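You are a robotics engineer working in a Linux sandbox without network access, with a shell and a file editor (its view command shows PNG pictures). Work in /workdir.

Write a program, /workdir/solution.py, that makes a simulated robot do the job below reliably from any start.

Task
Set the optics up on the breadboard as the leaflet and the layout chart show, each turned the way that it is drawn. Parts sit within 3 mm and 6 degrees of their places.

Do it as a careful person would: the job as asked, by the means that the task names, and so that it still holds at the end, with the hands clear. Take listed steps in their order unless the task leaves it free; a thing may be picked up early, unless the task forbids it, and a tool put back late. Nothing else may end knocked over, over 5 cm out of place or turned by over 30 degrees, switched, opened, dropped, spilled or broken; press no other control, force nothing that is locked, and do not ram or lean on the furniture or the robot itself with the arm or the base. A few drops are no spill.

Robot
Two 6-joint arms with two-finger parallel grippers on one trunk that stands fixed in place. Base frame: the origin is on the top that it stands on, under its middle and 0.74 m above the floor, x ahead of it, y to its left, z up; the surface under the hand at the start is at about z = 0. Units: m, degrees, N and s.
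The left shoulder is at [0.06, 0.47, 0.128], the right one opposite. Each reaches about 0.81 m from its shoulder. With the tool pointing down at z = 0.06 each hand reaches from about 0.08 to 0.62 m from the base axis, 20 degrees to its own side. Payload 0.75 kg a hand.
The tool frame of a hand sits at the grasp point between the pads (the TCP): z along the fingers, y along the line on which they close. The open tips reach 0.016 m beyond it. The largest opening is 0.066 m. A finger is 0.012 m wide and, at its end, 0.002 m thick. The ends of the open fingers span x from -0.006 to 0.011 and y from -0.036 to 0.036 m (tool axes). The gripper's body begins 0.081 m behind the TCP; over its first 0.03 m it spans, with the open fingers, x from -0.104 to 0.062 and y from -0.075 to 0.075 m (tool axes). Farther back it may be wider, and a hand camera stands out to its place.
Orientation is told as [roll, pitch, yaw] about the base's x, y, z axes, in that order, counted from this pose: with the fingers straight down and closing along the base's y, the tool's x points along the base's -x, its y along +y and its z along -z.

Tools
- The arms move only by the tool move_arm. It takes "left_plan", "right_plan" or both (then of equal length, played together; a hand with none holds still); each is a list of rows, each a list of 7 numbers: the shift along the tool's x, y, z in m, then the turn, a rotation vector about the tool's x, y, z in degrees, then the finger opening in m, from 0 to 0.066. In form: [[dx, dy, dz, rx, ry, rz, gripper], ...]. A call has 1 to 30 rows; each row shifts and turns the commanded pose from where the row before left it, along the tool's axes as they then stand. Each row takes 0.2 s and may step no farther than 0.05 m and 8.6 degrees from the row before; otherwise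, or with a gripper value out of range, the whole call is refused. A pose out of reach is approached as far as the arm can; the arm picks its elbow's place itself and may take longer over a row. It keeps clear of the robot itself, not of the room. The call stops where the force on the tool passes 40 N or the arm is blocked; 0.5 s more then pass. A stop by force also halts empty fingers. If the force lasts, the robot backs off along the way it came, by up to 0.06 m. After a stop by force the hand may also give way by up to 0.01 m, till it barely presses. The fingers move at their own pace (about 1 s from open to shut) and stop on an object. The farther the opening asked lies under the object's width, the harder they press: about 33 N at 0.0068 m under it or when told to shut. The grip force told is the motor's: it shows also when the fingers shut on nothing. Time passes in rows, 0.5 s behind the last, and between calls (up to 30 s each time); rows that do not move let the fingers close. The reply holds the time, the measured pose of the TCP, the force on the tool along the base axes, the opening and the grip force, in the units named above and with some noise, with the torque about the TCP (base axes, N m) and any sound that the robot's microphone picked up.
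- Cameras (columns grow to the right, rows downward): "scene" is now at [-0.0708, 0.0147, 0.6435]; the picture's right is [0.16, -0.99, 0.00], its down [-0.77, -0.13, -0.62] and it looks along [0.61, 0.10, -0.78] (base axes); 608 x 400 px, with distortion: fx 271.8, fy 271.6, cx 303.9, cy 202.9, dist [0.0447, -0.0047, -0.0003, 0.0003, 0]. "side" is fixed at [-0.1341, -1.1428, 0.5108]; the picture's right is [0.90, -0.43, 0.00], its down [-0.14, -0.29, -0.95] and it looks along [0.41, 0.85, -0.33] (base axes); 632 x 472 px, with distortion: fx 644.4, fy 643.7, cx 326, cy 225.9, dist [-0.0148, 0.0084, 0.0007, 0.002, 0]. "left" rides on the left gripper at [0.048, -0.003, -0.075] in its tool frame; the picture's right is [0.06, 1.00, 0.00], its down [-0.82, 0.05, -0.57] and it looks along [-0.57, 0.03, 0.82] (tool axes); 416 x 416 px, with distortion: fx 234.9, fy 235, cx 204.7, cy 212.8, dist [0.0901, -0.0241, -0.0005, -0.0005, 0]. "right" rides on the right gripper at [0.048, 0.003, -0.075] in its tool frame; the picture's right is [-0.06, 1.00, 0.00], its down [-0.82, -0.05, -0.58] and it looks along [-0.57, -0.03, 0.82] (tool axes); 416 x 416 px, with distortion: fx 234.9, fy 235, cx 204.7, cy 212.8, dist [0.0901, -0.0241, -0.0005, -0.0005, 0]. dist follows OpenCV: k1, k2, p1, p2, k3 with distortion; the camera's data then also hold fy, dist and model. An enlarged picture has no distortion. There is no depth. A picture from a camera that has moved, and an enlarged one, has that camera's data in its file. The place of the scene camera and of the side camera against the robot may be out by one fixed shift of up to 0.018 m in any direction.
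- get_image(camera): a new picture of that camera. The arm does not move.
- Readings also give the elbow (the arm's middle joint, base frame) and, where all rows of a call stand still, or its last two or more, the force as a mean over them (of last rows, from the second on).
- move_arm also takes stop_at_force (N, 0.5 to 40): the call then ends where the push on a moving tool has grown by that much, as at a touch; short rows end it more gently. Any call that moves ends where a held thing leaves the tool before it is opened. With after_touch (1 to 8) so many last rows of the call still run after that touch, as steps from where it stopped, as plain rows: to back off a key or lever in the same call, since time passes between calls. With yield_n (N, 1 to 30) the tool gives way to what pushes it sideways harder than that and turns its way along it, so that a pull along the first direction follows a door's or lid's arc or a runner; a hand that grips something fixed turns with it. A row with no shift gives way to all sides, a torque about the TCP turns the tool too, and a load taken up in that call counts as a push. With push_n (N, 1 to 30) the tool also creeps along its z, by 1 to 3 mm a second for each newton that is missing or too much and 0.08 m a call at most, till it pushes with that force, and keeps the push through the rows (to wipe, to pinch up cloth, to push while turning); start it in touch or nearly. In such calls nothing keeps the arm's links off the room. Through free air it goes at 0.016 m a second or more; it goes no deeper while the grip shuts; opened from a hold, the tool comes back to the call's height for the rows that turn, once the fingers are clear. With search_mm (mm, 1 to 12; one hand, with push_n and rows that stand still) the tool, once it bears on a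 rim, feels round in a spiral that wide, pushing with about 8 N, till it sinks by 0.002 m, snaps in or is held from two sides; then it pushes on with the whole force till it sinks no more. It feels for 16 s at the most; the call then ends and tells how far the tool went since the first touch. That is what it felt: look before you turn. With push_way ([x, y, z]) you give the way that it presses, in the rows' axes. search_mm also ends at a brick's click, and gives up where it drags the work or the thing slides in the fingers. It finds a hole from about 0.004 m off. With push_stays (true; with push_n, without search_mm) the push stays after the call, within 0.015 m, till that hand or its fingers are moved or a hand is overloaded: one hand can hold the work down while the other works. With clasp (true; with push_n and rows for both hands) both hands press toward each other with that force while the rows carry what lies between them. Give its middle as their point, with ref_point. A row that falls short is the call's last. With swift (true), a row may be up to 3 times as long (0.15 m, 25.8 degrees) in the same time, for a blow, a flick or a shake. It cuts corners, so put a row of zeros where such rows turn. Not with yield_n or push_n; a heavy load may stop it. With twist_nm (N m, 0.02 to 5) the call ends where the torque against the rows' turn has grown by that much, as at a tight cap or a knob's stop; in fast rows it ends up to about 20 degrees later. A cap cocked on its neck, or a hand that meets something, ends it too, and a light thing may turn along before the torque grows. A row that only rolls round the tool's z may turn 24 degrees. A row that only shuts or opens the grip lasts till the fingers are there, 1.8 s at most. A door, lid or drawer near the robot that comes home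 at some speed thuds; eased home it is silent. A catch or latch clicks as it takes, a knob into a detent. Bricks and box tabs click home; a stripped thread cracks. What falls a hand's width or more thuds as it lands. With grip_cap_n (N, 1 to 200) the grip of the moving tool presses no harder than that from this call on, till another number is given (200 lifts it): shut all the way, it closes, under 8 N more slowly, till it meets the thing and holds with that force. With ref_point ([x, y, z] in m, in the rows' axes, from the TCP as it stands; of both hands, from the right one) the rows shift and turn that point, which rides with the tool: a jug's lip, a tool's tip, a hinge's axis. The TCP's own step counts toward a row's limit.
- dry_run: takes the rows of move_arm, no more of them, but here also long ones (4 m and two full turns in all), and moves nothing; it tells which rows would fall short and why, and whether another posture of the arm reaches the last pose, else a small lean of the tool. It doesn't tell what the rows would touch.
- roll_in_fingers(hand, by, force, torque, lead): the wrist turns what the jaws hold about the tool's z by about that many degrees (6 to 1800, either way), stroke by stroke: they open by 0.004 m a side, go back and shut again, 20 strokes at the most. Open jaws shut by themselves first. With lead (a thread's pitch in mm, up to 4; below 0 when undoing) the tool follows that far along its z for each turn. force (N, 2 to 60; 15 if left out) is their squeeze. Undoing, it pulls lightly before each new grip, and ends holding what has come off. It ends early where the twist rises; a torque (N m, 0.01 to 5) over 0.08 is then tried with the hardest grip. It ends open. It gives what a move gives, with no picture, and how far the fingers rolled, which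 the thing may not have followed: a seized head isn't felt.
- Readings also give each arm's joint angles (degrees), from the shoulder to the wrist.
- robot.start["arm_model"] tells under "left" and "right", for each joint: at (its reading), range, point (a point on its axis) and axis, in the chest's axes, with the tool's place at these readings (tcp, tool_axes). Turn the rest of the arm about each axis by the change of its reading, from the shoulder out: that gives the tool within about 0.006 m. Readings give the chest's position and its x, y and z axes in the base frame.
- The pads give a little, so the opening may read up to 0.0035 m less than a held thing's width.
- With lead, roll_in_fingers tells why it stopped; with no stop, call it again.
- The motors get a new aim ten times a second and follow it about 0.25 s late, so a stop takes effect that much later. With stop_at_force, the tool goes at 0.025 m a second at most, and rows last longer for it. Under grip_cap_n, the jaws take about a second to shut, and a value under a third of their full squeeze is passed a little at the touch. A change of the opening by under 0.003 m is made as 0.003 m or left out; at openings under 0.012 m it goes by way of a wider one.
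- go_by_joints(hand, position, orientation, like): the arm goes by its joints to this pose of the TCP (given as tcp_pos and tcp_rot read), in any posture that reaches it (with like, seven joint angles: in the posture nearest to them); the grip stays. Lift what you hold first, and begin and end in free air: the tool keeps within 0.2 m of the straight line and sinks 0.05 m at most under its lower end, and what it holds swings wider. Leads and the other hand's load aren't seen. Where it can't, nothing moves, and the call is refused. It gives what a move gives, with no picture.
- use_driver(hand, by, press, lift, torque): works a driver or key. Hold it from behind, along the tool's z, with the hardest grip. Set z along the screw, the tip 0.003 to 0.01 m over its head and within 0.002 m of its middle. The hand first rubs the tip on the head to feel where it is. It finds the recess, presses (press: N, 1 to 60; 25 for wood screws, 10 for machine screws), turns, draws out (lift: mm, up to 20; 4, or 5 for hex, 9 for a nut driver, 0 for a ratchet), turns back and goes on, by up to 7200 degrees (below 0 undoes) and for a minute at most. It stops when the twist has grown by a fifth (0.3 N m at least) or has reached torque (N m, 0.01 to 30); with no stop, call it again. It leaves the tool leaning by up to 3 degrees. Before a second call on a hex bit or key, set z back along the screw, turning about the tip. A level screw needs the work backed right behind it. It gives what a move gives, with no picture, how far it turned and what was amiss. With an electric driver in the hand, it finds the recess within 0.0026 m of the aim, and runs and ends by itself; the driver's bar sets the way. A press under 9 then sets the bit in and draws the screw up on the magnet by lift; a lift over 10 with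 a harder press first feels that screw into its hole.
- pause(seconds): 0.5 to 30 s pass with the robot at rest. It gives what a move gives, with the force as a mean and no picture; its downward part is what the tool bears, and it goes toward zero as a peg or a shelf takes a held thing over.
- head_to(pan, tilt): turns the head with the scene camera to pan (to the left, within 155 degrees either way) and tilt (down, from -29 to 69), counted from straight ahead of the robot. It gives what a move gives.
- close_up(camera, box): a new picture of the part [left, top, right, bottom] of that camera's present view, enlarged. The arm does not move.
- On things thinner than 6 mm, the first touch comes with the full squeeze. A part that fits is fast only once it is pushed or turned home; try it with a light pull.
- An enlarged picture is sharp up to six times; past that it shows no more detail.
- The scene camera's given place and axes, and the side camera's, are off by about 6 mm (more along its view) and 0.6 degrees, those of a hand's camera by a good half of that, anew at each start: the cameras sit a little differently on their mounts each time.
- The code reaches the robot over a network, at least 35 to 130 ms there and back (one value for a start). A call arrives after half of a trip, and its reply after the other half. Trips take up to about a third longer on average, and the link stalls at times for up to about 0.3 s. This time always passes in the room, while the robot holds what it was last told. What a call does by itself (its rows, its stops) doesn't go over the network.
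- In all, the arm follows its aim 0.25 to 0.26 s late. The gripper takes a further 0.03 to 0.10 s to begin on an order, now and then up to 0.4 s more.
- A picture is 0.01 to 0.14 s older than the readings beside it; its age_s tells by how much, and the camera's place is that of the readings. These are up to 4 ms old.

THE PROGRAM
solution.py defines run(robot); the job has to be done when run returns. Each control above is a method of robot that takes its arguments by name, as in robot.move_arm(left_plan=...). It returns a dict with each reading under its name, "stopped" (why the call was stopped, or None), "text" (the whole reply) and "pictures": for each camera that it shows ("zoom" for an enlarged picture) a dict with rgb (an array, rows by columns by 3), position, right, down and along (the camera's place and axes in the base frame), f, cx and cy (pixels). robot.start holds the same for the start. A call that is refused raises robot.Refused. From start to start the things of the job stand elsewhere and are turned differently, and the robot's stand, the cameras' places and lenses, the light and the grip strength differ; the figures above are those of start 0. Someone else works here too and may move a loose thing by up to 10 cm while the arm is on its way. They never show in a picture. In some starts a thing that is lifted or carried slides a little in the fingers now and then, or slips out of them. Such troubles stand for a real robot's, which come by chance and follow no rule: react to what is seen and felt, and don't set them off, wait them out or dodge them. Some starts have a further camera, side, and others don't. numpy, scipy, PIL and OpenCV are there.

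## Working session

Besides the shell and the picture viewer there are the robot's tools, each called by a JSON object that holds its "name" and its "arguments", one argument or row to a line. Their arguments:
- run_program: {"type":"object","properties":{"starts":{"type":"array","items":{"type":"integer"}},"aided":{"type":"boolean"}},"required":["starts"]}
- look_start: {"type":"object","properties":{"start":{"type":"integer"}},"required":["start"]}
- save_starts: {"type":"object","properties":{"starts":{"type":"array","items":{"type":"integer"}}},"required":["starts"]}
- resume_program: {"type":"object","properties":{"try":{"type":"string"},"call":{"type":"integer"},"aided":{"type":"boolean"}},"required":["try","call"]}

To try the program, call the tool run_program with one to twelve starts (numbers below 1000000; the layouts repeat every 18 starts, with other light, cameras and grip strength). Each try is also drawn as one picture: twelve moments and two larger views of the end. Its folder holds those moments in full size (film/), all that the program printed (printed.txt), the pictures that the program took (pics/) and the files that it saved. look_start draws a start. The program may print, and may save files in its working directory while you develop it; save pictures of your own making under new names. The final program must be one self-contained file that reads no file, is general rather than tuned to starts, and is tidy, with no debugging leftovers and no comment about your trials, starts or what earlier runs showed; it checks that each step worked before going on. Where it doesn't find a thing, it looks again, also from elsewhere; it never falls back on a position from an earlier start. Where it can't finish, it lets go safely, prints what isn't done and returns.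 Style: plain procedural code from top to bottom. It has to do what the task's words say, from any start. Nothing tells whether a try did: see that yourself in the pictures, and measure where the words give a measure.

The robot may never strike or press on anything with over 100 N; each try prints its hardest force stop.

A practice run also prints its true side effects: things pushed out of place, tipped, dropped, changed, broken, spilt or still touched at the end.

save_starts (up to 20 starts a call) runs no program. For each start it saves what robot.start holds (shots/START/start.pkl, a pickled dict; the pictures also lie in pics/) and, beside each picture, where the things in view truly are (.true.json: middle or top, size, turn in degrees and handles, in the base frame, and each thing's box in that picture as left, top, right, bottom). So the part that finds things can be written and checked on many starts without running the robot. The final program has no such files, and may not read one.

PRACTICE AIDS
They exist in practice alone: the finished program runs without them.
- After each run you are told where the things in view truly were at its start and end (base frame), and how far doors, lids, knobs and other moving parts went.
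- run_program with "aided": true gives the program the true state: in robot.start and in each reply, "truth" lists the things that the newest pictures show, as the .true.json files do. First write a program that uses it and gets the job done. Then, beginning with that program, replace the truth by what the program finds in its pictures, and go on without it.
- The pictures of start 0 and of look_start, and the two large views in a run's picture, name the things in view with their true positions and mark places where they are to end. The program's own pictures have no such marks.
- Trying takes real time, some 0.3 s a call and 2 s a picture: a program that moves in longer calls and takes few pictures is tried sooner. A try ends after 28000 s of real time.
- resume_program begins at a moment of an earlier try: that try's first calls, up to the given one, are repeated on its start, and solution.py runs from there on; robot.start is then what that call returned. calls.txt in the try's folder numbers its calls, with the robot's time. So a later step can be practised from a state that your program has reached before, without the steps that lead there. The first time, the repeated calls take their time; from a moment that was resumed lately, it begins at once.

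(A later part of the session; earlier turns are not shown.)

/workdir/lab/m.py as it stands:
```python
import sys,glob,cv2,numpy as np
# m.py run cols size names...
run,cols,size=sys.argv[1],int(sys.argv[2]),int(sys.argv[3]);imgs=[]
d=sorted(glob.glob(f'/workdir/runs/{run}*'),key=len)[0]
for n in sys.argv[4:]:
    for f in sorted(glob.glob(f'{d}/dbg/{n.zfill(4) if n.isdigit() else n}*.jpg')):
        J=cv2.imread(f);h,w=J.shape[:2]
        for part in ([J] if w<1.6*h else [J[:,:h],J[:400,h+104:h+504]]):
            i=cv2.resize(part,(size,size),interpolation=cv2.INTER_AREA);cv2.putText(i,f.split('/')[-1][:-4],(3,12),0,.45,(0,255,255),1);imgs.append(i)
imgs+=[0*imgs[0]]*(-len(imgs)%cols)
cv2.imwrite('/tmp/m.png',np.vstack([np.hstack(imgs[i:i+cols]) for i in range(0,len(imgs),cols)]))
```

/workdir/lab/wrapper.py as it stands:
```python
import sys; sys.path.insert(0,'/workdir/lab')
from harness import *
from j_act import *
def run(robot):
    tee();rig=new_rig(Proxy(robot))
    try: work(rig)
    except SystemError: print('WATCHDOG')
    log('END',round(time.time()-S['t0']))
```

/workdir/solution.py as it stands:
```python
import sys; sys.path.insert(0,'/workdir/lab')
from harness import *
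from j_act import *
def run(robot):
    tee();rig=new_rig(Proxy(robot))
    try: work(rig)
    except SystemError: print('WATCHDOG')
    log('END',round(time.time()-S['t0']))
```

```bash
cd /workdir; cat src/f_calibrate.py | sed -n 38,200p
```

```text
def board_marks():
    """Points on the board's red lines, white labels and black holes."""
    marks = {'red': [], 'white': [], 'black': []}
    for piece in model_of('bench')['pieces']:
        if piece['facing'] is not None and piece['paint'] in marks:
            size = np.ptp(piece['points'], axis=0)
            along = spread(max(0, size.max() / 2 - 0.005), 0.008)[:, None] * (size == size.max())
            marks[piece['paint']].append(piece['points'].mean(0) + along)
    return {paint: np.concatenate(points).astype('f4') for paint, points in marks.items()}


def board_likeness(view, poses, scale):
    """How well the board's marks match the picture, for each pose of the board; scale is in pixels per metre."""
    rgb = view['rgb'].astype('f4')
    grey = rgb.mean(2)
    red = ((rgb[..., 0] - rgb[..., 1:].max(2)) / (rgb[..., 0] + 20) * 3).clip(0, 1)
    light = cv2.GaussianBlur(grey, (0, 0), scale * 0.0015) / (cv2.GaussianBlur(grey, (0, 0), scale * 0.012) + 5)
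    cues = dict(red=cv2.dilate(red, np.ones((3, 3))), white=(3 * light - 3).clip(-1, 1),
                black=(3 - 3 * light).clip(-0.3, 1))
    marks, scores = board_marks(), []
    for some in np.array_split((inverse(view['T']) @ poses).astype('f4'), len(poses) // 2000 + 1):
        uv = {paint: pixels(view, carry(some, points)) for paint, points in marks.items()}
        scores.append(sum((sample(cues[paint], uv[paint]) * inside(view, uv[paint])).sum(1) for paint in marks))
    return np.concatenate(scores)


def find_board(rig):
    """Finds the board with the scene camera, and makes its frame the frame of everything."""
    pan, tilt = HEAD_POSES[rig['tries']['bearings'] % len(HEAD_POSES)]
    note(rig, rig['robot'].head_to(pan=pan, tilt=tilt))
    rig['tries']['bearings'] += 1
    rig['scene fix'] = np.eye(4)
    view = rig['lens'] = scene_view(rig)
    x, y, facing = lattice(np.arange(0.2, 0.46, 0.005), np.arange(-0.14, 0.18, 0.005), spread(16, 2)).T
    guesses = shift(x, y) @ turn('z', facing)
    board = fit(body('bench', guesses[board_likeness(view, guesses, 400).argmax()]), [view], [], (3, 2, 2, 1.5))
    views = [scene_view(rig, carry(board['T'], np.array([0, y, 0.02])), 0.17) for y in (-0.22, 0, 0.22)]
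    board = fit(board, views, [], (5, 3, 2, 2, 1.5))
    if board['share'] < 0.2:
        raise Mishap('the breadboard is not in sight')
    T = board['T']
    rig['scene fix'] = inverse(T)
    rig['lens'] = dict(view, T=inverse(T) @ view['T'])
    base = inverse(shift(*T[:2, 3]) @ turn('z', np.degrees(np.arctan2(T[1, 0], T[0, 0]))))
    rig['fixtures'] = [body('bench', np.eye(4)), body('mast', base)]
    for hand, arm in rig['arms'].items():
        arm['given base'] = base @ shoulder(hand)
        set_errors(arm, arm['errors'])
        rig['fixtures'].append(body('arm base', arm['base'] @ shift(z=-0.128)))


def sighting(view, board):
    """The camera pose that a fit of the board gives, with weights for how well each direction is known."""
    T = inverse(board['T']) @ view['T']
    about_eye = np.eye(6)
    about_eye[:3, 3:] = np.cross(np.eye(3), T[:3, 3])
    doubt = (np.linalg.inv(board['firmness'] + np.eye(6)) * 1.5 ** 2
             + about_eye @ np.diag([0.0002] * 3 + [0.001] * 3) ** 2 @ about_eye.T)
    return view['q'], inverse(T), np.linalg.inv(np.linalg.cholesky(doubt))


def fit_arm(arm, sightings):
    """Finds the arm's errors that explain the sightings best."""
    q, seen, weights = map(np.array, zip(*sightings))

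    def misses(errors):
        set_errors(arm, errors)
        miss = gap(np.eye(4), tool_at(arm, q) @ arm['mount'] @ seen)
        return np.r_[np.einsum('nij,nj->ni', weights, miss).ravel(), errors]

    set_errors(arm, least_squares(misses, arm['errors'], loss='soft_l1', f_scale=2).x)


def search_board(view, doubt):
    """Fits the board in a view whose direction may be off by so many degrees."""
    turns = lattice(spread(doubt, 0.75), spread(doubt, 0.75), spread(0.6 * doubt, 0.15 * doubt))
    guesses = view['T'] @ pose(Rotation.from_rotvec(turns, degrees=True).as_matrix()) @ inverse(view['T'])
    scores, fits = board_likeness(view, guesses, 1200), []
    for _ in range(3):
        best = scores.argmax()
        scores[np.abs(turns - turns[best])[:, :2].max(1) < 2] = -np.inf
        fits.append(fit(body('bench', guesses[best]), [view], [], (6, 4, 3)))
    return fit(max(fits, key=lambda board: board['share']), [view], [], (2, 1.5, 1.5))


def calibrate(rig, arm):
    """Looks at the board from several sides to learn where the hand truly is. Returns the views."""
    side, views, sightings = HANDS[arm['hand']], [], []
    for x, y, z, facing, lean in BOARD_LOOKS:
        q = joints_for(arm, shift(x, side * y, z) @ turn('z', side * facing) @ DOWN @ turn('y', lean))
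        if not reachable(q) or arm_room(rig, arm, q[None])[0] < 0.025:
            continue
        travel(rig, arm, q)
        views.append(hand_view(rig, arm))
        board = search_board(views[-1], 10 if len(sightings) < 3 else 4)
        if board['share'] > 0.25:
            sightings.append(sighting(views[-1], board))
            fit_arm(arm, sightings)
    boards = [fit(body('bench', np.eye(4)), [posed(arm, view)], [], (4, 2, 1.5)) for view in views]
    sightings = [sighting(view, board) for view, board in zip(views, boards) if board['share'] > 0.25]
    if len(sightings) < 4:
        raise Mishap(f"the {arm['hand']} hand's camera does not see the board")
    fit_arm(arm, sightings)
    return [posed(arm, view) for view in views]


def fold_arms(rig):
    for arm in rig['arms'].values():
        go_by_joints(rig, arm, backward(shift(z=0.03) @ forward(arm['q'])))
        follow(rig, arm, [parked(arm)])


def table_views(rig):
    """Enlarged scene pictures that together cover the table."""
    lens, views = rig['lens'], []
    rows, columns = lens['rgb'].shape[:2]
    x, y, z = lattice(np.arange(-0.04, 0.68, 0.02), spread(0.66, 0.02), (0, 0.09)).T
    uv = project(lens, carry(rig['fixtures'][1]['T'], np.c_[x, y, z]))
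    size = np.array([columns, rows]) / 4.6
    for corner in lattice(np.linspace(0, columns - size[0], 5),
                          np.linspace(max(0, uv[:, 1].min()), min(rows, uv[:, 1].max()) - size[1], 4)):
        if ((uv > corner) & (uv < corner + size)).all(1).sum() > 10:
            view = take_picture(rig, 'scene', [*corner.tolist(), *(corner + size).tolist()])
            views.append(dict(view, T=rig['scene fix'] @ view['T']))
    return views


def look_at(rig, point, earlier=(), radius=0.075):
    """Brings a hand camera over the point, from another side than the earlier views had, and takes a picture."""
    way, roll = directions(120), np.arange(0, 360, 30)
    way = way[way[:, 2] > 0.65]
    novelty = np.min([length(way - unit(eye_of(view) - point)) for view in earlier] + [np.full(len(way), 0.8)], 0)
    probes = point + 0.015 * directions(14) + (0, 0, 0.005)
    things = [thing for thing in surroundings(rig) if length(middle_of(thing) - point) > 0.03]
    choices = []
    for away, toll in ((0.24, 0), (0.32, 1)):
        cameras = shift(*(point + away * way).T) @ heading(-way)
        open_view = [in_sight(dict(rig['lens'], T=T), probes, things).mean() for T in cameras]
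        cameras = stack(cameras[:, None] @ turn('z', roll) @ turn('x', -8))
        merit = np.repeat(4 * novelty + 3 * np.array(open_view) + way[:, 2] - toll, len(roll))
        for hand, arm in rig['arms'].items():
            q = joints_for(arm, cameras @ inverse(arm['mount']))
            k = np.flatnonzero(reachable(q))
            room, height = arm_room(rig, arm, q[k])
            effort = 0.3 * np.abs(q - arm['q']).max(1) + arm['parked'] + shakiness(q)
            choices += [(merit[i] - effort[i], hand, tuple(q[i])) for i in k[(room > 0.025) & (height > 0.115)]]
    if not choices:
        return None
    _, hand, q = max(choices)
    park(rig, other_arm(rig, hand))
    travel(rig, rig['arms'][hand], np.array(q))
    return hand_view(rig, rig['arms'][hand], point, radius)


def other_arm(rig, hand):
    return rig['arms']['left' if hand == 'right' else 'right']
```

```bash
cd /workdir; cp lab/wrapper.py solution.py; python -c "
import sys;sys.path.insert(0,'lab');import harness,j_act"
```

```text
(no output)
```

{"name": "run_program", "arguments": {
  "starts": [8,14,15,16,17]
}}

```text
start 8: the program ran to its end; ended at 1896 s after 1521 calls; force stops 0; side effects: none; picture: runs/030_start8/film.png
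truly, at the start (base frame, m): fibre collimator middle [0.5, -0.483, 0.039], turned 111.0 degrees; half-wave plate middle [0.521, 0.152, 0.041], turned -36.0 degrees; brass iris middle [0.23, -0.15, 0.057], turned -47.0 degrees; silver mirror middle [0.498, 0.283, 0.016], turned 173.0 degrees; silver mirror middle [0.531, -0.137, 0.017], turned -162.0 degrees; silver mirror middle [0.368, 0.028, 0.029], turned -135.0 degrees; quarter-wave plate middle [0.197, -0.435, 0.041], turned -29.0 degrees; focusing lens middle [0.319, 0.197, 0.053], turned 14.0 degrees; red photodiode middle [0.408, 0.406, 0.047], turned 68.0 degrees; beam dump middle [0.457, -0.121, 0.052], turned -163.0 degrees; optical isolator middle [0.358, -0.448, 0.013], turned 139.0 degrees; splitter cube middle [0.464, 0.474, 0.015], turned -117.0 degrees; vapour cell middle [0.523, -0.379, 0.014], turned 65.0 degrees; magnetic shield middle [0.325, 0.468, 0.017], turned -48.0 degrees; filter block middle [0.264, -0.418, 0.018], turned -97.0 degrees; layout chart middle [0.669, -0.225, 0.133], turned -90.0 degrees
truly, at the end (base frame, m): fibre collimator middle [0.46, 0.169, 0.06], turned 0.0 degrees; half-wave plate middle [0.46, 0.03, 0.061], turned 0.0 degrees; brass iris middle [0.46, -0.04, 0.065], turned 0.0 degrees; silver mirror middle [0.466, -0.176, 0.062], turned -135.0 degrees; silver mirror middle [0.305, 0.183, 0.062], turned 0.0 degrees; silver mirror middle [0.3, -0.176, 0.062], turned 135.0 degrees; quarter-wave plate middle [0.305, 0.074, 0.061], turned 179.0 degrees; focusing lens middle [0.36, -0.1, 0.061], turned 91.0 degrees; red photodiode middle [0.412, -0.1, 0.067], turned -90.0 degrees; beam dump middle [0.25, -0.1, 0.06], turned 90.0 degrees; optical isolator middle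 [0.46, 0.1, 0.083], turned -90.0 degrees; splitter cube middle [0.305, -0.1, 0.083], turned 90.0 degrees; vapour cell middle [0.305, -0.008, 0.083], turned -90.0 degrees; magnetic shield middle [0.306, -0.007, 0.085], turned 90.0 degrees; filter block middle [0.305, 0.124, 0.083], turned -180.0 degrees
Setback: the left arm stopped in row 5 (left hand): the held thing left the tool; the commanded pose is now the measured one.
Setback: the isolator has slipped out of the fingers.
Setback: the isolator has slipped out of the fingers.
Setback: the left arm stopped in row 5 (left hand): the held thing left the tool; the commanded pose is now the measured one.
Setback: the isolator has slipped out of the fingers.
Setback: the left arm stopped in row 3 (left hand): the held thing left the tool; the commanded pose is now the measured one.
Setback: the photodiode has slipped out of the fingers.
Setback: the mirror does not go in.
Setback: the shield is not where it was.
All parts are set up as the chart shows.

start 14: the program ran to its end; ended at 1483 s after 1139 calls; force stops 0; side effects: none; picture: runs/030_start14/film.png
truly, at the start (base frame, m): fibre collimator middle [0.167, -0.263, 0.039], turned -176.0 degrees; half-wave plate middle [0.453, 0.461, 0.041], turned 114.0 degrees; brass iris middle [0.312, -0.381, 0.045], turned 150.0 degrees; silver mirror middle [0.255, 0.068, 0.029], turned 65.0 degrees; silver mirror middle [0.423, 0.011, 0.029], turned 8.0 degrees; silver mirror middle [0.52, 0.476, 0.019], turned -162.0 degrees; quarter-wave plate middle [0.461, -0.085, 0.053], turned 26.0 degrees; focusing lens middle [0.369, 0.236, 0.053], turned 141.0 degrees; red photodiode middle [0.273, 0.206, 0.059], turned 52.0 degrees; beam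 dump middle [0.188, -0.38, 0.039], turned -70.0 degrees; optical isolator middle [0.255, -0.46, 0.013], turned -126.0 degrees; splitter cube middle [0.344, 0.532, 0.015], turned 27.0 degrees; vapour cell middle [0.433, -0.458, 0.014], turned 38.0 degrees; magnetic shield middle [0.492, 0.57, 0.017], turned 108.0 degrees; filter block middle [0.43, -0.339, 0.018], turned -139.0 degrees; leaflet middle [0.669, 0.275, 0.133], turned -90.0 degrees
truly, at the end (base frame, m): fibre collimator middle [0.46, 0.219, 0.06], turned 0.0 degrees; half-wave plate middle [0.46, 0.081, 0.061], turned 0.0 degrees; brass iris middle [0.46, 0.01, 0.065], turned -2.0 degrees; silver mirror middle [0.3, -0.126, 0.062], turned 135.0 degrees; silver mirror middle [0.305, 0.233, 0.062], turned 0.0 degrees; silver mirror middle [0.466, -0.125, 0.062], turned -134.0 degrees; quarter-wave plate middle [0.305, 0.124, 0.061], turned -1.0 degrees; focusing lens middle [0.36, -0.05, 0.061], turned 90.0 degrees; red photodiode middle [0.411, -0.05, 0.067], turned -90.0 degrees; beam dump middle [0.25, -0.05, 0.06], turned 90.0 degrees; optical isolator middle [0.46, 0.151, 0.083], turned -90.0 degrees; splitter cube middle [0.305, -0.05, 0.083], turned 90.0 degrees; vapour cell middle [0.305, 0.042, 0.083], turned 90.0 degrees; magnetic shield middle [0.306, 0.041, 0.085], turned -90.0 degrees; filter block middle [0.305, 0.174, 0.083], turned 180.0 degrees
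All parts are set up as the chart shows.

start 15: the program ran to its end; ended at 1622 s after 1236 calls; force stops 0; side effects: none; picture: runs/030_start15/film.png
truly, at the start (base frame, m): fibre collimator middle [0.322, -0.362, 0.047], turned -177.0 degrees; half-wave plate middle [0.485, 0.199, 0.041], turned 54.0 degrees; brass iris middle [0.338, -0.167, 0.022], turned 175.0 degrees; silver mirror middle [0.302, 0.025, 0.029], turned 152.0 degrees; silver mirror middle [0.372, -0.061, 0.029], turned -111.0 degrees; silver mirror middle [0.217, 0.232, 0.017], turned -89.0 degrees; quarter-wave plate middle [0.481, -0.428, 0.041], turned -96.0 degrees; focusing lens middle [0.207, 0.043, 0.053], turned -159.0 degrees; red photodiode middle [0.284, 0.491, 0.047], turned -103.0 degrees; beam dump middle [0.397, -0.489, 0.039], turned -36.0 degrees; optical isolator middle [0.276, -0.455, 0.013], turned 40.0 degrees; splitter cube middle [0.106, 0.317, 0.015], turned 140.0 degrees; vapour cell middle [0.121, -0.283, 0.014], turned 33.0 degrees; magnetic shield middle [0.128, 0.171, 0.017], turned -130.0 degrees; filter block middle [0.477, -0.295, 0.018], turned 62.0 degrees; layout chart middle [0.616, -0.24, 0.133], turned -90.0 degrees
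truly, at the end (base frame, m): fibre collimator middle [0.41, 0.169, 0.06], turned 0.0 degrees; half-wave plate middle [0.41, 0.03, 0.061], turned 2.0 degrees; brass iris middle [0.41, -0.04, 0.065], turned 1.0 degrees; silver mirror middle [0.416, -0.175, 0.062], turned -135.0 degrees; silver mirror middle [0.255, 0.183, 0.062], turned 0.0 degrees; silver mirror middle [0.25, -0.175, 0.062], turned 135.0 degrees; quarter-wave plate middle [0.255, 0.074, 0.061], turned 0.0 degrees; focusing lens middle [0.31, -0.1, 0.061], turned 90.0 degrees; red photodiode middle [0.362, -0.1, 0.067], turned -90.0 degrees; beam dump middle [0.2, -0.1, 0.06], turned 90.0 degrees; optical isolator middle [0.41, 0.101, 0.083], turned -90.0 degrees; splitter cube middle [0.255, -0.1, 0.083], turned -90.0 degrees; vapour cell middle [0.255, -0.008, 0.083], turned -90.0 degrees; magnetic shield middle [0.255, -0.008, 0.085], turned -90.0 degrees; filter block middle [0.255, 0.124, 0.083], turned -179.0 degrees
Setback: the isolator is not where it was.
Setback: the mirror has slipped out of the fingers.
Setback: the right arm stopped in row 1 (right hand): the held thing left the tool; the commanded pose is now the measured one.
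Setback: the lens has slipped out of the fingers.
Setback: the right arm stopped in row 4 (right hand): the held thing left the tool; the commanded pose is now the measured one.
Setback: the vapour cell has slipped out of the fingers.
Setback: the right arm stopped in row 5 (right hand): the held thing left the tool; the commanded pose is now the measured one.
Setback: the vapour cell has slipped out of the fingers.
All parts are set up as the chart shows.

start 16: the program ran to its end; ended at 1687 s after 1215 calls; force stops 0; side effects: none; picture: runs/030_start16/film.png
truly, at the start (base frame, m): fibre collimator middle [0.311, -0.337, 0.039], turned -1.0 degrees; half-wave plate middle [0.34, 0.317, 0.041], turned 105.0 degrees; brass iris middle [0.279, -0.274, 0.045], turned 170.0 degrees; silver mirror middle [0.369, 0.407, 0.024], turned 109.0 degrees; silver mirror middle [0.294, -0.478, 0.019], turned 21.0 degrees; silver mirror middle [0.484, 0.459, 0.019], turned 47.0 degrees; quarter-wave plate middle [0.433, -0.025, 0.053], turned 89.0 degrees; focusing lens middle [0.241, 0.587, 0.041], turned -124.0 degrees; red photodiode middle [0.444, 0.08, 0.059], turned 2.0 degrees; beam dump middle [0.464, -0.402, 0.039], turned -142.0 degrees; optical isolator middle [0.058, -0.245, 0.013], turned 137.0 degrees; splitter cube middle [0.11, 0.621, 0.015], turned -93.0 degrees; vapour cell middle [0.056, -0.111, 0.014], turned 11.0 degrees; magnetic shield middle [0.357, 0.562, 0.017], turned 54.0 degrees; filter block middle [0.055, -0.338, 0.018], turned -43.0 degrees; layout chart middle [0.608, -0.133, 0.133], turned -88.0 degrees
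truly, at the end (base frame, m): fibre collimator middle [0.41, 0.269, 0.06], turned 0.0 degrees; half-wave plate middle [0.41, 0.13, 0.061], turned 1.0 degrees; brass iris middle [0.41, 0.06, 0.065], turned 2.0 degrees; silver mirror middle [0.255, 0.283, 0.062], turned 0.0 degrees; silver mirror middle [0.416, -0.076, 0.062], turned -135.0 degrees; silver mirror middle [0.25, -0.075, 0.062], turned 135.0 degrees; quarter-wave plate middle [0.255, 0.175, 0.061], turned -1.0 degrees; focusing lens middle [0.31, 0.0, 0.061], turned -90.0 degrees; red photodiode middle [0.361, 0.0, 0.067], turned -91.0 degrees; beam dump middle [0.2, 0.0, 0.06], turned 90.0 degrees; optical isolator middle [0.41, 0.201, 0.083], turned -90.0 degrees; splitter cube middle [0.255, 0.0, 0.083], turned -90.0 degrees; vapour cell middle [0.255, 0.093, 0.083], turned -90.0 degrees; magnetic shield middle [0.255, 0.091, 0.085], turned -90.0 degrees; filter block middle [0.254, 0.224, 0.083], turned 90.0 degrees; leaflet middle [0.602, 0.346, 0.133], turned -90.0 degrees
Setback: the isolator is not where it was.
Setback: the right arm stopped in row 30 (right hand): the held thing left the tool; the commanded pose is now the measured one.
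Setback: the mirror has slipped out of the fingers.
Setback: the filter has moved.
Setback: the filter has moved.
Setback: the filter has moved.
Setback: the left arm stopped in row 6 (left hand): the held thing left the tool; the commanded pose is now the measured one.
Setback: the mirror has slipped out of the fingers.
All parts are set up as the chart shows.

start 17: the program ran to its end; ended at 1571 s after 1168 calls; force stops 0; side effects: none; picture: runs/030_start17/film.png
truly, at the start (base frame, m): fibre collimator middle [0.52, -0.328, 0.039], turned -167.0 degrees; half-wave plate middle [0.209, 0.192, 0.041], turned 34.0 degrees; brass iris middle [0.542, -0.233, 0.045], turned 91.0 degrees; silver mirror middle [0.481, 0.358, 0.022], turned 73.0 degrees; silver mirror middle [0.332, -0.191, 0.023], turned -114.0 degrees; silver mirror middle [0.284, 0.424, 0.019], turned 115.0 degrees; quarter-wave plate middle [0.52, -0.395, 0.041], turned 121.0 degrees; focusing lens middle [0.269, 0.143, 0.053], turned -19.0 degrees; red photodiode middle [0.344, 0.147, 0.059], turned -164.0 degrees; beam dump middle [0.419, 0.048, 0.052], turned 2.0 degrees; optical isolator middle [0.097, -0.149, 0.013], turned 98.0 degrees; splitter cube middle [0.431, 0.49, 0.015], turned 91.0 degrees; vapour cell middle [0.166, -0.269, 0.014], turned 125.0 degrees; magnetic shield middle [0.26, 0.562, 0.017], turned -75.0 degrees; filter block middle [0.214, -0.441, 0.018], turned 162.0 degrees; leaflet middle [0.658, 0.262, 0.133], turned -89.0 degrees
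truly, at the end (base frame, m): fibre collimator middle [0.46, 0.219, 0.06], turned 0.0 degrees; half-wave plate middle [0.46, 0.08, 0.061], turned 2.0 degrees; brass iris middle [0.46, 0.01, 0.065], turned 180.0 degrees; silver mirror middle [0.299, -0.126, 0.062], turned 135.0 degrees; silver mirror middle [0.305, 0.233, 0.062], turned 0.0 degrees; silver mirror middle [0.466, -0.125, 0.062], turned -135.0 degrees; quarter-wave plate middle [0.305, 0.124, 0.061], turned -180.0 degrees; focusing lens middle [0.36, -0.05, 0.061], turned -89.0 degrees; red photodiode middle [0.411, -0.05, 0.067], turned -89.0 degrees; beam dump middle [0.25, -0.05, 0.06], turned 90.0 degrees; optical isolator middle [0.46, 0.15, 0.083], turned -90.0 degrees; splitter cube middle [0.305, -0.049, 0.083], turned 90.0 degrees; vapour cell middle [0.305, 0.042, 0.083], turned -90.0 degrees; magnetic shield middle [0.305, 0.042, 0.085], turned 90.0 degrees; filter block middle [0.305, 0.174, 0.083], turned -179.0 degrees
Setback: the right arm stopped in row 6 (right hand): the held thing left the tool; the commanded pose is now the measured one.
Setback: the mirror has slipped out of the fingers.
All parts are set up as the chart shows.
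```

```bash
cd /workdir; grep -n "filter" runs/030_start16/log.txt | grep -v askew | cut -c1-200; ls runs/030_start16/film; grep -n "def twins" -A22 src/*.py; grep -n "def resting_ways" -A22 src/*.py; grep -n "'filter'" src/[b-h]*.py
```

```text
7:[103 86s] exam filter share 0.80 score 125 [-254.8 -438.4   17.8    1.     1.   127.6]
309:[632 660s] change filter 0.265
310:[641 672s] exam filter share 0.72 score 81 [-273.3 -444.9   18.6    3.     1.     0. ]
448:[810 966s] MOVE filter right cost 6.4/1 w36 tilt 35>45 from [-271.9 -442.3    0.9] up0.99 to [-55.  125.   64.8] up1.00
449:[813 968s] look filter share 0.78 score 127
451:[817 970s] look filter share 0.75 score 118
455:[823 972s] grip filter share 0.77 score 131 [  2.8   1.   -1.    1.3 -10.6   0.1] [0. 0. 0. 0. 0. 0.] 197
456:[823 990s] CARRY filter right cost 6.5/2 w35 tilt 46>34 from [-272.5 -442.     0.8] up0.98 to [-235.6   19.     8. ] up0.00
458:[827 998s] grip filter share 0.76 score 367 [-0.1  0.1 -0.2 -0.  -0.1 -0. ] [ 0.  -0.  -0.  -0.1 -0.1 -0. ] 1
463:[836 1001s] look filter share 0.79 score 155
476:[843 1006s] MOVE filter left cost 3.2/1 w36 tilt 45>45 from [-236.    18.5    8.2] up-0.00 to [-55.  125.   64.8] up1.00
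477:[847 1008s] look filter share 0.67 score 130
478:[847 1008s] PRINT Setback: the filter has moved.
489:[855 1036s] MOVE filter left cost 6.3/2 w36 tilt 0>0 from [-211.6   25.3    8.3] up0.00 to [-204.4    1.     8. ] up0.00
490:[858 1040s] look filter share 0.75 score 184
492:[862 1041s] look filter share 0.70 score 158
493:[862 1041s] PRINT Setback: the filter has moved.
504:[870 1045s] MOVE filter left cost 3.1/1 w36 tilt 45>45 from [-235.9   18.6    8.2] up0.00 to [-55.  125.   64.8] up1.00
505:[874 1047s] look filter share 0.69 score 130
506:[874 1047s] PRINT Setback: the filter has moved.
590:[981 1156s] MOVE filter left cost 3.2/1 w36 tilt 45>45 from [-229.6   -5.8    8.3] up-0.00 to [-55.  125.   64.8] up1.00
591:[984 1157s] look filter share 0.66 score 104
593:[988 1158s] look filter share 0.64 score 96
597:[994 1161s] grip filter share 0.66 score 127 [-1.7  0.3 -5.9 -0.  -1.3  0. ] [0. 0. 0. 0. 0. 0.] 48
598:[994 1161s] CARRY filter left cost 2.7/1 w35 tilt 43>46 from [-227.5   -1.8   10.3] up0.02 to [-55.  125.   64.8] up1.00
601:[999 1165s] grip filter share 0.76 score 272 [-0.4  0.1 -0.7  0.2  0.2 -0. ] [0. 0. 0. 0. 0. 0.] 5
605:[1003 1167s] grip filter share 0.71 score 262 [-0.2 -0.1 -0.4 -0.   0.1  0. ] [ 0.  -0.2 -0.1 -0.3 -0.   0. ] -8
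616:[1018 1172s] look filter share 0.57 score 84
00_0s.png
01_31s.png
02_82s.png
03_130s.png
04_249s.png
05_343s.png
06_539s.png
07_742s.png
08_981s.png
09_1172s.png
10_1469s.png
11_1687s.png
src/c_models.py:160:def twins(kind, T):
src/c_models.py-161-    """The poses in which the part looks just as it does in this one."""
src/c_models.py-162-    return T @ turn('z', np.array([0, 180] if kind in TWO_FACED else [0]))
src/c_models.py-163-
src/c_models.py-164-
src/c_models.py-165-def in_place(part, goal):
src/c_models.py-166-    """Whether the part is where the goal wants it."""
src/c_models.py-167-    if part['T'] is None or part['kind'] != goal['kind']:
src/c_models.py-168-        return False
src/c_models.py-169-    miss = gap(twins(goal['kind'], goal['T']), part['T'])
src/c_models.py-170-    return bool(((length(miss[:, :3]) < 0.003) & (length(miss[:, 3:]) < np.radians(4))).any())
src/c_models.py-171-
src/c_models.py-172-
src/c_models.py-173-def installed(part):
src/c_models.py-174-    return any(in_place(part, goal) for goal in GOALS)
src/c_models.py-175-
src/c_models.py-176-
src/c_models.py-177-def open_goals(rig):
src/c_models.py-178-    return [goal for goal in GOALS if not any(in_place(part, goal) for part in rig['parts'])]
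src/c_models.py-179-
src/c_models.py-180-
src/c_models.py-181-def righted(kind, T):
src/c_models.py-182-    """Of the poses in which a part with four like sides looks the same, the one that is most nearly upright."""
src/c_models.py:200:def resting_ways(kind):
src/c_models.py-201-    """The directions in a part's frame that can point up when it rests on a flat top, upright first."""
src/c_models.py-202-    model = model_of(kind)
src/c_models.py-203-    solids = [piece['points'] for piece in model['pieces'] if piece['facing'] is None]
src/c_models.py-204-    weight_centre = np.average(model['middles'], axis=0, weights=[ConvexHull(points).volume for points in solids])
src/c_models.py-205-    flats, others = -ConvexHull(model['corners']).equations[:, :3], directions(2000)
src/c_models.py-206-    flat_height, other_height = [((weight_centre - model['corners']) @ ups.T).max(0) for ups in (flats, others)]
src/c_models.py-207-    ways = [np.array([0, 0, 1.0])]
src/c_models.py-208-    for i in np.argsort(flat_height):
src/c_models.py-209-        steady = flat_height[i] <= other_height[others @ flats[i] > 0.98].min()
src/c_models.py-210-        if steady and (kind in POSTED or np.abs(flats[i]).max() > 0.99) and max(flats[i] @ way for way in ways) < 0.97:
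src/c_models.py-211-            ways.append(flats[i])
src/c_models.py-212-    return np.array(ways)
src/c_models.py-213-
src/c_models.py-214-
src/c_models.py-215-def rested(kind, ways, facings):
src/c_models.py-216-    """Poses of a part with these ways up and these turns, its middle over the origin and its lowest point on z = 0."""
src/c_models.py-217-    model = model_of(kind)
src/c_models.py-218-    T = stack(turn('z', facings)[None] @ inverse(heading(ways))[:, None]) @ shift(*-model['centre'])
src/c_models.py-219-    T[:, 2, 3] -= carry(T, model['corners'])[..., 2].min(1)
src/c_models.py-220-    return T
src/c_models.py:11:    [('quarter-wave plate', -55, 75, 90), ('filter', -55, 125, 90), ('mirror', -55, 175, -90)],
src/c_models.py:17:TWO_FACED = [*RINGS, 'filter', 'vapour cell', 'splitter cube', 'shield']
src/c_models.py:18:FOUR_SIDED = ['filter', 'vapour cell']
src/c_models.py:19:TRAY_FLOOR = {'isolator': 69.6, 'filter': 64.8, 'splitter cube': 67.7, 'vapour cell': 68.7, 'shield': 67.8}
src/c_models.py:100:    if kind == 'filter':
```

```bash
cd /workdir; sed -n 95,112p src/c_models.py; sed -n 181,198p src/c_models.py; cd lab; python m.py 030_start16 4 380 0836_look 0847_look 0858_look 0862_look 0984_look 0994_grip 1003_grip 1018_look
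```

```text
        return [box((0, 0, 15), (30, 30, 30), 'purple', 1.5), mark(diagonal, (0, 0, 1), 'white'),
                *both_ends(15, 15, 16.8, 'black'), *[spot('y', s, (0, 15 * s, 15), 16.8, 'black') for s in (1, -1)]]
    if kind == 'vapour cell':
        caps = [box((x, 0, 14), (8, 28, 28), 'white', 1) for x in (31, -31)]
        return [rod('x', (0, 0, 14), 24.9, 56, 'glass'), *caps, *both_ends(35, 14, 17.6, 'black')]
    if kind == 'filter':
        return [box((0, 0, 18), (16, 36, 36), 'brown', 1.5), *both_ends(8, 18, 23.1, 'glass')]
    return [box((0, 0, 16.3), (82.8, 40.6, 32.6), 'grey'), *both_ends(41.4, 14, 8.2, 'black'),
            mark(patch(0, 0, 0, 79, 37, 'black')['points'] / MM, (0, 0, -1), 'black')]


def finger_pieces():
    """One finger in the tool's frame, with its tip at y = 0."""
    sections = [(16.5, -1.8, 8.2, 0, 1.4), (-30, -19.3, 17.4, 4.9, 22.4), (-50, -29, 29, 6, 27), (-62, -29, 29, 6, 27)]
    corners = [(x, y, z) for z, x0, x1, y0, y1 in sections for x in (x0, x1) for y in (y0, y1)]
    return [solid(corners, 'black'), box((0, 16.5, -71.5), (40, 23, 19), 'black')]


def righted(kind, T):
    """Of the poses in which a part with four like sides looks the same, the one that is most nearly upright."""
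    centre = shift(*model_of(kind)['centre'])
    poses = T @ centre @ turn('x', np.arange(0, 360 if kind in FOUR_SIDED else 1, 90)) @ inverse(centre)
    return poses[poses[:, 2, 2].argmax()]


@lru_cache(None)
def rolls_of(kind):
    """The turns that leave the outline of a box-like part, or of a part's head, as it is, beginning with none."""
    if kind in POSTED:
        return shift(z=0.062) @ turn('x', np.arange(0, 360, 90)) @ shift(z=-0.062)
    model, turns = model_of(kind), pose(Rotation.create_group('O').as_matrix())
    size, centre = np.ptp(model['corners'], axis=0), shift(*model['centre'])
    turns = turns[length(np.abs(turns[:, :3, :3]) @ size - size) < MM]
    return centre @ turns[np.argsort(-np.trace(turns, axis1=1, axis2=2))] @ inverse(centre)
```

View /tmp/m.png

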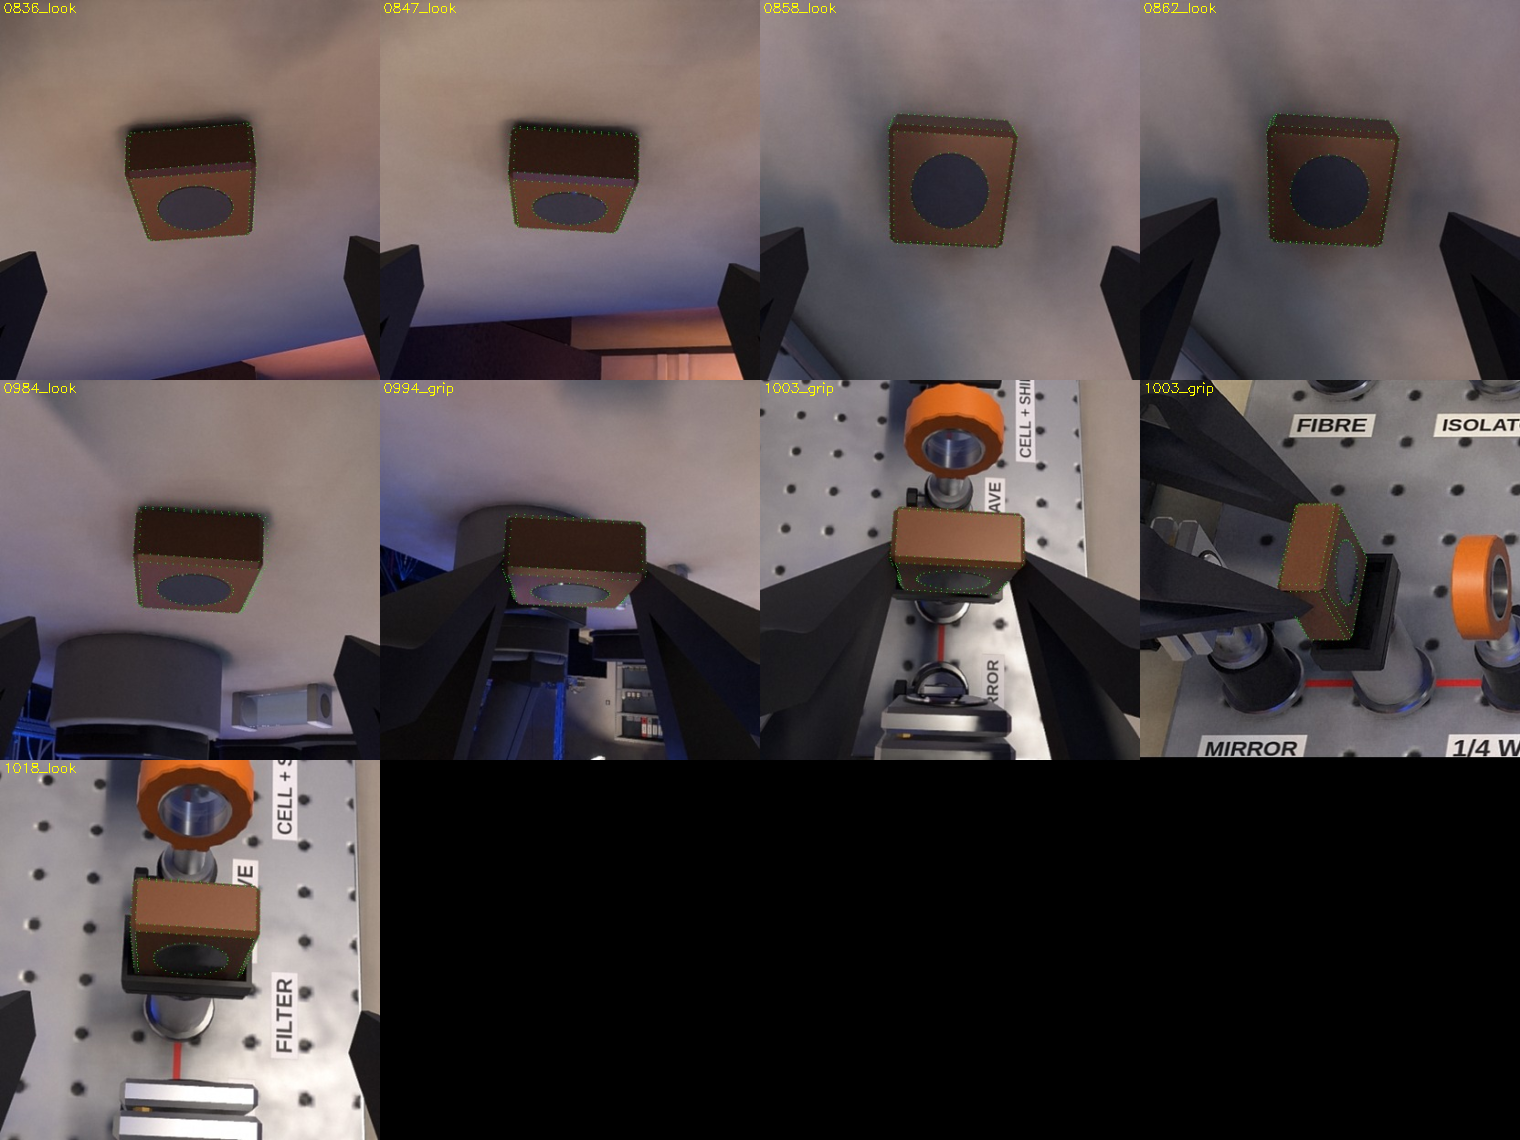

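```bash
cd /workdir; grep -n "righted\|twins(\|def mismatch\|def upright" src/*.py; cat src/g_find.py | sed -n 150,395p; ls runs/030_start16 | head -20
```

```text
src/c_models.py:160:def twins(kind, T):
src/c_models.py:169:    miss = gap(twins(goal['kind'], goal['T']), part['T'])
src/c_models.py:181:def righted(kind, T):
src/g_find.py:144:def mismatch(kind, poses, T):
src/g_find.py:147:    return np.min([length(carry(poses, probes) - carry(twin, probes)).max(-1) for twin in twins(kind, T)], axis=0)
src/g_find.py:176:def upright(T):
src/g_find.py:237:    T = righted(thing['kind'], thing['T'])
src/i_plan.py:196:    targets = twins(kind, goal['T']) if goal else np.zeros((0, 4, 4))
src/j_act.py:117:        part['T'] = min(twins(part['kind'], part['T']), key=lambda T: length(gap(expected, T)[3:]))
def best_distinct(kind, scores, poses, count, apart=0.012):
    """The best-scoring poses that differ from one another."""
    scores, chosen = scores.copy(), []
    while len(chosen) < count and np.isfinite(scores).any():
        chosen.append(scores.argmax())
        scores[mismatch(kind, poses, poses[chosen[-1]]) < apart] = -np.inf
    return chosen


def grounded(kind, T, eye):
    """The part slid along the line of sight till it rests on the bench."""
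    ray = unit(carry(T, model_of(kind)['centre']) - eye)
    slides = np.arange(-0.04, 0.03, 0.001)
    poses = shift(*(slides[:, None] * ray / -ray[2]).T) @ T
    points = carry(poses, outline_of(kind))
    room = np.minimum(distance(model_of('bench'), points) + MM, points[..., 2] - plate_height(points)).min(1)
    return poses[(-5 * room.clip(None, 0) - slides).argmin()]


def near(T, place=0.003, lean=4.0, facing=6.0, height=None):
    """A prior for a fit: the thing is at T, give or take so many metres and degrees."""
    doubt = np.r_[place, place, height or place, np.radians([lean, lean, facing])]
    axes = np.kron(np.eye(2), T[:3, :3])
    return T, axes.T @ np.diag(4 / doubt ** 2) @ axes


def upright(T):
    return T[..., 2, 2] > 0.995


def shown_edges(thing, view, others, tolerance):
    """A thing's visible edge points, each with its place and slant in the picture, its length and whether it shows."""
    k, edges = visible_edges(thing, view, others), thing['model']['edges']
    if not len(k):
        return np.zeros((0, 3)), np.zeros((0, 4)), np.zeros(0), np.zeros(0)
    points, (uv, normal) = carry(thing['T'], edges['at'][k]), edge_pixels(thing, k, view)
    reach = max(1.0, tolerance * pixels_per_metre(view, points.mean(0)))
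    miss, sure = find_edges(view, uv, normal, reach)
    lengths = edges['weight'][k] * length(np.cross(edges['way'][k] @ thing['T'][:3, :3].T, unit(points - eye_of(view))))
    slant = np.c_[normal[:, 0] ** 2 - normal[:, 1] ** 2, 2 * normal[:, 0] * normal[:, 1]]
    return points, np.c_[uv, slant], lengths, sure * (np.abs(miss) < reach)


def paint_score(rig, thing, view, others):
    skin, ray = thing['model']['skin'], unit(carry(inverse(thing['T']), eye_of(view)) - thing['model']['centre'])
    j = np.flatnonzero(skin['normal'] @ ray > 0.2)
    j = j[in_sight(view, carry(thing['T'], skin['at'][j] + MM * ray), [thing, *others])]
    if not len(j):
        return 0.0
    rgb = sample(view['rgb'], project(view, carry(thing['T'], skin['at'][j]))[None])
    colours, area = hues(rgb, rig['white'][view['camera']]), skin['weight'] * (skin['normal'][j] @ ray)
    score = sum(PAINTS[paint][-1] * (area * (skin['paint'][j] == paint)) @ (paint_match(colours, paint)[0] - 0.5)
                for paint in PAINTS if paint in skin['paint'][j]) / 6
    return np.clip(score, -np.inf if vivid_paints(thing['kind']) else -20, 60)


def judge(rig, thing, view, others):
    """Scores a thing by the edges that show, less those that don't, and by its paint; also tells what share shows.

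    Edges that the bench has anyway tell nothing, and those of the bench that it ought to hide speak against it.
    """
    if 'bench' not in view:
        view['bench'] = shown_edges(rig['fixtures'][0], view, [], 0.001)
    _, spots, lengths, shows = shown_edges(thing, view, others, 0.0005)
    scale = pixels_per_metre(view, middle_of(thing))
    close = length(view['bench'][1][:, :2] - project(view, middle_of(thing))) < 1.2 * thing['model']['radius'] * scale
    behind, bench_spots, bench_lengths, bench_shows = [column[close] for column in view['bench']]
    units = np.repeat((1 / scale, 0.003), 2)
    same = cdist(spots * units, bench_spots * units) < 0.0018
    back, new = inverse(thing['T']), lengths * ~same.any(1)
    covered = shadowed(thing['model'], carry(back, behind), carry(back, eye_of(view))) & ~same.any(0)
    through = max(0, (bench_lengths * covered) @ (bench_shows - 0.35))
    return dict(thing, score=new @ (shows - 0.3) - through + paint_score(rig, thing, view, others),
                share=new @ shows / (new.sum() + 20))


def judge_resting(rig, thing, views, others):
    """Scores a resting part in views that may disagree slightly; one that has tipped over needs more to speak for it."""
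    reaches, prior = (3, 2, 1.5) * (len(views) > 1), near(thing['T'], 0.001, 1, 1)
    verdicts = [judge(rig, fit(thing, [view], others, reaches, prior), view, others) for view in views]
    score, share = np.mean([(verdict['score'], verdict['share']) for verdict in verdicts], axis=0)
    usual = thing['kind'] == 'mirror' or upright(thing['T'])
    return dict(thing, share=share, score=score if usual else score - 0.15 * abs(score) - 10)


def refine(rig, thing, view, others, reach=0.004):
    """Fits a resting part in one view, and scores it."""
    T = righted(thing['kind'], thing['T'])
    reaches = np.geomspace(max(2, reach * pixels_per_metre(view, middle_of(thing))), 1.5, 6)
    prior = near(T, 0.005, 0.5, 10, 0.002) if upright(T) else near(T, 0.006, 8, 10, 0.004)
    return judge_resting(rig, fit(dict(thing, T=T), [view], others, reaches, prior), [view], others)


def polish(rig, thing, view, others, rounds=12):
    """Fits again from the part turned about and from nearby poses, since parallel edges can mislead a fit."""
    random, centre = np.random.default_rng(0), shift(*thing['model']['centre'])
    sizes = (0.0015, 0.0015, 0, 0, 0, 0.07) if upright(thing['T']) else (0.0015, 0.0015, 0.0015, 0.06, 0.06, 0.1)
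    steps = [turn('z', 180)] * (thing['kind'] in POSTED and thing['kind'] not in TWO_FACED)
    for step in steps + [centre @ nudge(random.normal(0, sizes)) @ inverse(centre) for _ in range(rounds)]:
        other = refine(rig, dict(thing, T=thing['T'] @ step), view, others, 0.002)
        thing = max(thing, other, key=lambda candidate: candidate['score'])
    return thing


def orient(rig, thing, views, others):
    """Turns a part's marks, or its post, the way that the views show. Marks that are missed may be underneath."""
    if thing['kind'] in FOUR_SIDED or (thing['kind'] in POSTED and upright(thing['T'])):
        return thing
    rolled = [dict(thing, T=T) for T in thing['T'] @ rolls_of(thing['kind'])]
    if thing['kind'] in POSTED:
        rolled[1:] = [fit(other, views, others, (6, 4, 3, 2, 1.5, 1.5), near(other['T'], 0.004, 6, 6))
                      for other in rolled[1:]]
    scores = [sum(judge(rig, other, view, others)['score'] for view in views) - 4 * other['T'][2, 2] for other in rolled]
    return judge_resting(rig, rolled[np.argmax(scores) if max(scores) > scores[0] + 20 else 0], views, others)


@lru_cache(None)
def likely_poses(kind, thorough):
    """The ways in which a part may lie about: at rest on a flat top or, if thorough, also leaning on something."""
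    ways, others = resting_ways(kind), directions(90)
    if kind in POSTED:
        ways, others = ways[ways[:, 2] > -0.5], others[np.abs(others[:, 2] + 0.1) < 0.8]
    elif kind in FOUR_SIDED:
        ways = ways[(ways[:, 2] > 0.9) | (ways[:, 0] > 0.9)]
    poses = rested(kind, np.r_[ways, others] if thorough else ways, np.arange(0, 360, 12))
    return poses[best_distinct(kind, -np.arange(len(poses), dtype=float), poses, len(poses), 0.003)]


@lru_cache(None)
def vivid_paints(kind):
    paints = list(model_of(kind)['skin']['paint'])
    return [paint for paint in PAINTS if PAINTS[paint][1] < 90 and paints.count(paint) > 60]


def promising(chart, kind, point):
    """Whether there are enough unexplained edges, and enough of the part's colour, near the point."""
    u, v = project(chart, point).astype(int)
    maps = chart['maps'][:, max(0, v - 30):v + 30, max(0, u - 30):u + 30]
    coloured = all((maps[SLANTS + [*PAINTS].index(paint)] > 15).sum() > 25 for paint in vivid_paints(kind))
    return coloured and (maps[:SLANTS] > 20).sum() > 60


def rocked(kind, T, degrees):
    """The pose turned a little every way about the part's middle; an upright part only turns about the vertical."""
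    steps = spread(degrees, degrees)
    turns = lattice((0,), (0,), spread(degrees, degrees / 2)) if upright(T) else lattice(steps, steps, steps)
    middle = shift(*carry(T, model_of(kind)['centre']))
    return middle @ pose(Rotation.from_rotvec(turns, degrees=True).as_matrix()) @ inverse(middle) @ T


def known_things(rig, but=None):
    return [rig['fixtures'][0], *known_parts(rig, but)]


def fits_in(kind, poses, things):
    """Whether a part at each of the poses stays out of the things."""
    return clearances(carry(poses, model_of(kind)['middles']), 0, things)[:, :-1].min(1, initial=FAR) > -0.001


def convincing(thing):
    """Whether a fit is good enough to be taken for a part."""
    return thing['score'] + 300 * (thing['share'] - 0.3) > 90


def stands_free(thing, others):
    """Whether a fit keeps out of the table and the other things. The bench's model lacks the holders' bores."""
    others = [other for other in others if {other['kind'], thing['kind']} != {'shield', 'vapour cell'}]
    room = clearances(carry(thing['T'], outline_of(thing['kind']))[None], 0, others)[0]
    return (room > [-0.0105 if other['kind'] == 'bench' else -0.0035 for other in others] + [-0.006]).all()


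def by_score(things):
    return sorted(things, key=lambda thing: -thing['score'])


def shortlist(kind, scores, poses, count, apart):
    """The best poses that differ from one another, and the best pose at each of the other promising places."""
    chosen, middles = best_distinct(kind, scores, poses, count, apart), carry(poses, model_of(kind)['centre'])
    for i in np.argsort(-scores)[:(scores > 0).sum()]:
        if len(chosen) < count + 30 and length(middles[chosen] - middles[i]).min() > 0.03:
            chosen.append(i)
    return poses[chosen]


def rough_poses(rig, chart, kind, spots, reach, thorough):
    """Poses in which the part's outline and paint match the evidence, on the table and the plates or on a tray."""
    trays = np.array(TRAYS)[:, :3] * MM
    places = np.r_[np.c_[spots, plate_height(spots)], trays[cdist(trays[:, :2], spots).min(1) < reach + 0.025]]
    leads, count = [], 120 if kind == 'mirror' else 30
    for place in places:
        if promising(chart, kind, place + (0, 0, 0.025)):
            poses = shift(*place) @ likely_poses(kind, thorough or kind == 'mirror')
            scores, poses = scan(chart, kind, poses, round(reach / 0.002))
            scores[~fits_in(kind, poses, surroundings(rig)[1:])] = -np.inf
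            leads += [(scores[i], poses[i]) for i in best_distinct(kind, scores, poses, max(4, 30 // len(places)))]
    if not leads:
        return []
    scans = [scan(chart, kind, rocked(kind, grounded(kind, T, eye_of(chart)), 7), 3)
             for T in shortlist(kind, *map(np.array, zip(*leads)), count, 0.004)]
    leads = [(scores.max(), poses[scores.argmax()]) for scores, poses in scans]
    return shortlist(kind, *map(np.array, zip(*leads)), count // 3, 0.008)


def search(rig, view, kinds, spots, reach, thorough=False):
    """The best fits of each kind of part within reach of the spots, in a view; parts that are known are left out."""
    known, eye = known_things(rig), eye_of(view)
    shadows = np.r_[spots, eye[:2] + (spots - eye[:2]) * eye[2] / (eye[2] - 0.1)]
    chart = evidence(rig, from_above([view], shadows.min(0) - 0.11, shadows.max(0) + 0.11, 1000), known)
    found = []
    for kind in kinds:
        seats = [goal['T'] for goal in open_goals(rig)
                 if goal['kind'] == kind and length(spots - goal['T'][:2, 3]).min() < reach + 0.015]
        fits = by_score(refine(rig, body(kind, T), view, known)
                        for T in [*seats, *rough_poses(rig, chart, kind, spots, reach, thorough)])
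        found += [orient(rig, polish(rig, thing, view, known), [view], known)
                  for thing in fits[:8 if kind == 'mirror' else 3]]
    return by_score(found)


def table_spots(rig):
    """Points 64 mm apart all over the free part of the table."""
    x, y = lattice(np.arange(0, 0.68, 0.064), spread(0.64, 0.064)).T
    spots = carry(rig['fixtures'][1]['T'], np.c_[x, y, 0.02 + 0 * x])
    return spots[clearances(spots[:, None], 0, rig['fixtures'][1:])[:, :-1].min(1) > -0.012, :2]


def find_easels(rig, view):
    """Adds the two stands with the leaflet and the chart, which show as bright sheets, to the fixtures."""
    lens, base = rig['lens'], rig['fixtures'][1]['T']
    bright = cv2.GaussianBlur(np.log(lens['rgb'].min(2) + 10.0), (0, 0), 1)
    along = np.linspace(0.05, 0.95, 12)
    rim = np.r_[np.c_[0 * along, 2 * along - 1], np.c_[0 * along, 2 * along - 1],
                np.c_[along, 0 * along + 1], np.c_[along, 0 * along - 1]]
    inward = np.repeat([(0.03, 0), (0.03, 0), (0, -0.035), (0, 0.035)], len(along), axis=0)
    inner, outer = [(rim + side * inward) @ [(0.16, 0, 0.265), (0, 0.21, 0)] for side in (1, -1)]
    x, y, facing = lattice(np.arange(0.38, 0.68, 0.006), spread(0.48, 0.008), spread(16, 2)).T
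    guesses, scores = base @ shift(x, y) @ turn('z', facing), []
    for some in np.array_split(guesses, 20):
        a, b = [sample(bright, project(lens, carry(some, points))) for points in (inner, outer)]
        scores.append((a - b).clip(-0.3, 0.3).sum(1) + 0.3 * a.sum(1))
    scores = np.concatenate(scores)
    for _ in range(2):
        best = scores.argmax()
        scores[np.abs(y - y[best]) < 0.36] = -np.inf
        prior = near(guesses[best], 0.01, 0.05, 3, 0.0002)
        rig['fixtures'].append(fit(body('easel', guesses[best]), [view], rig['fixtures'][:1], (12, 8, 4, 2), prior))
calls.txt
dbg
film
film.png
log.txt
pics
printed.txt
raw.pkl
snap1021.pkl
snap1066.pkl
snap1108.pkl
snap1171.pkl
snap1210.pkl
snap189.pkl
snap233.pkl
snap274.pkl
snap305.pkl
snap315.pkl
snap382.pkl
snap421.pkl
```

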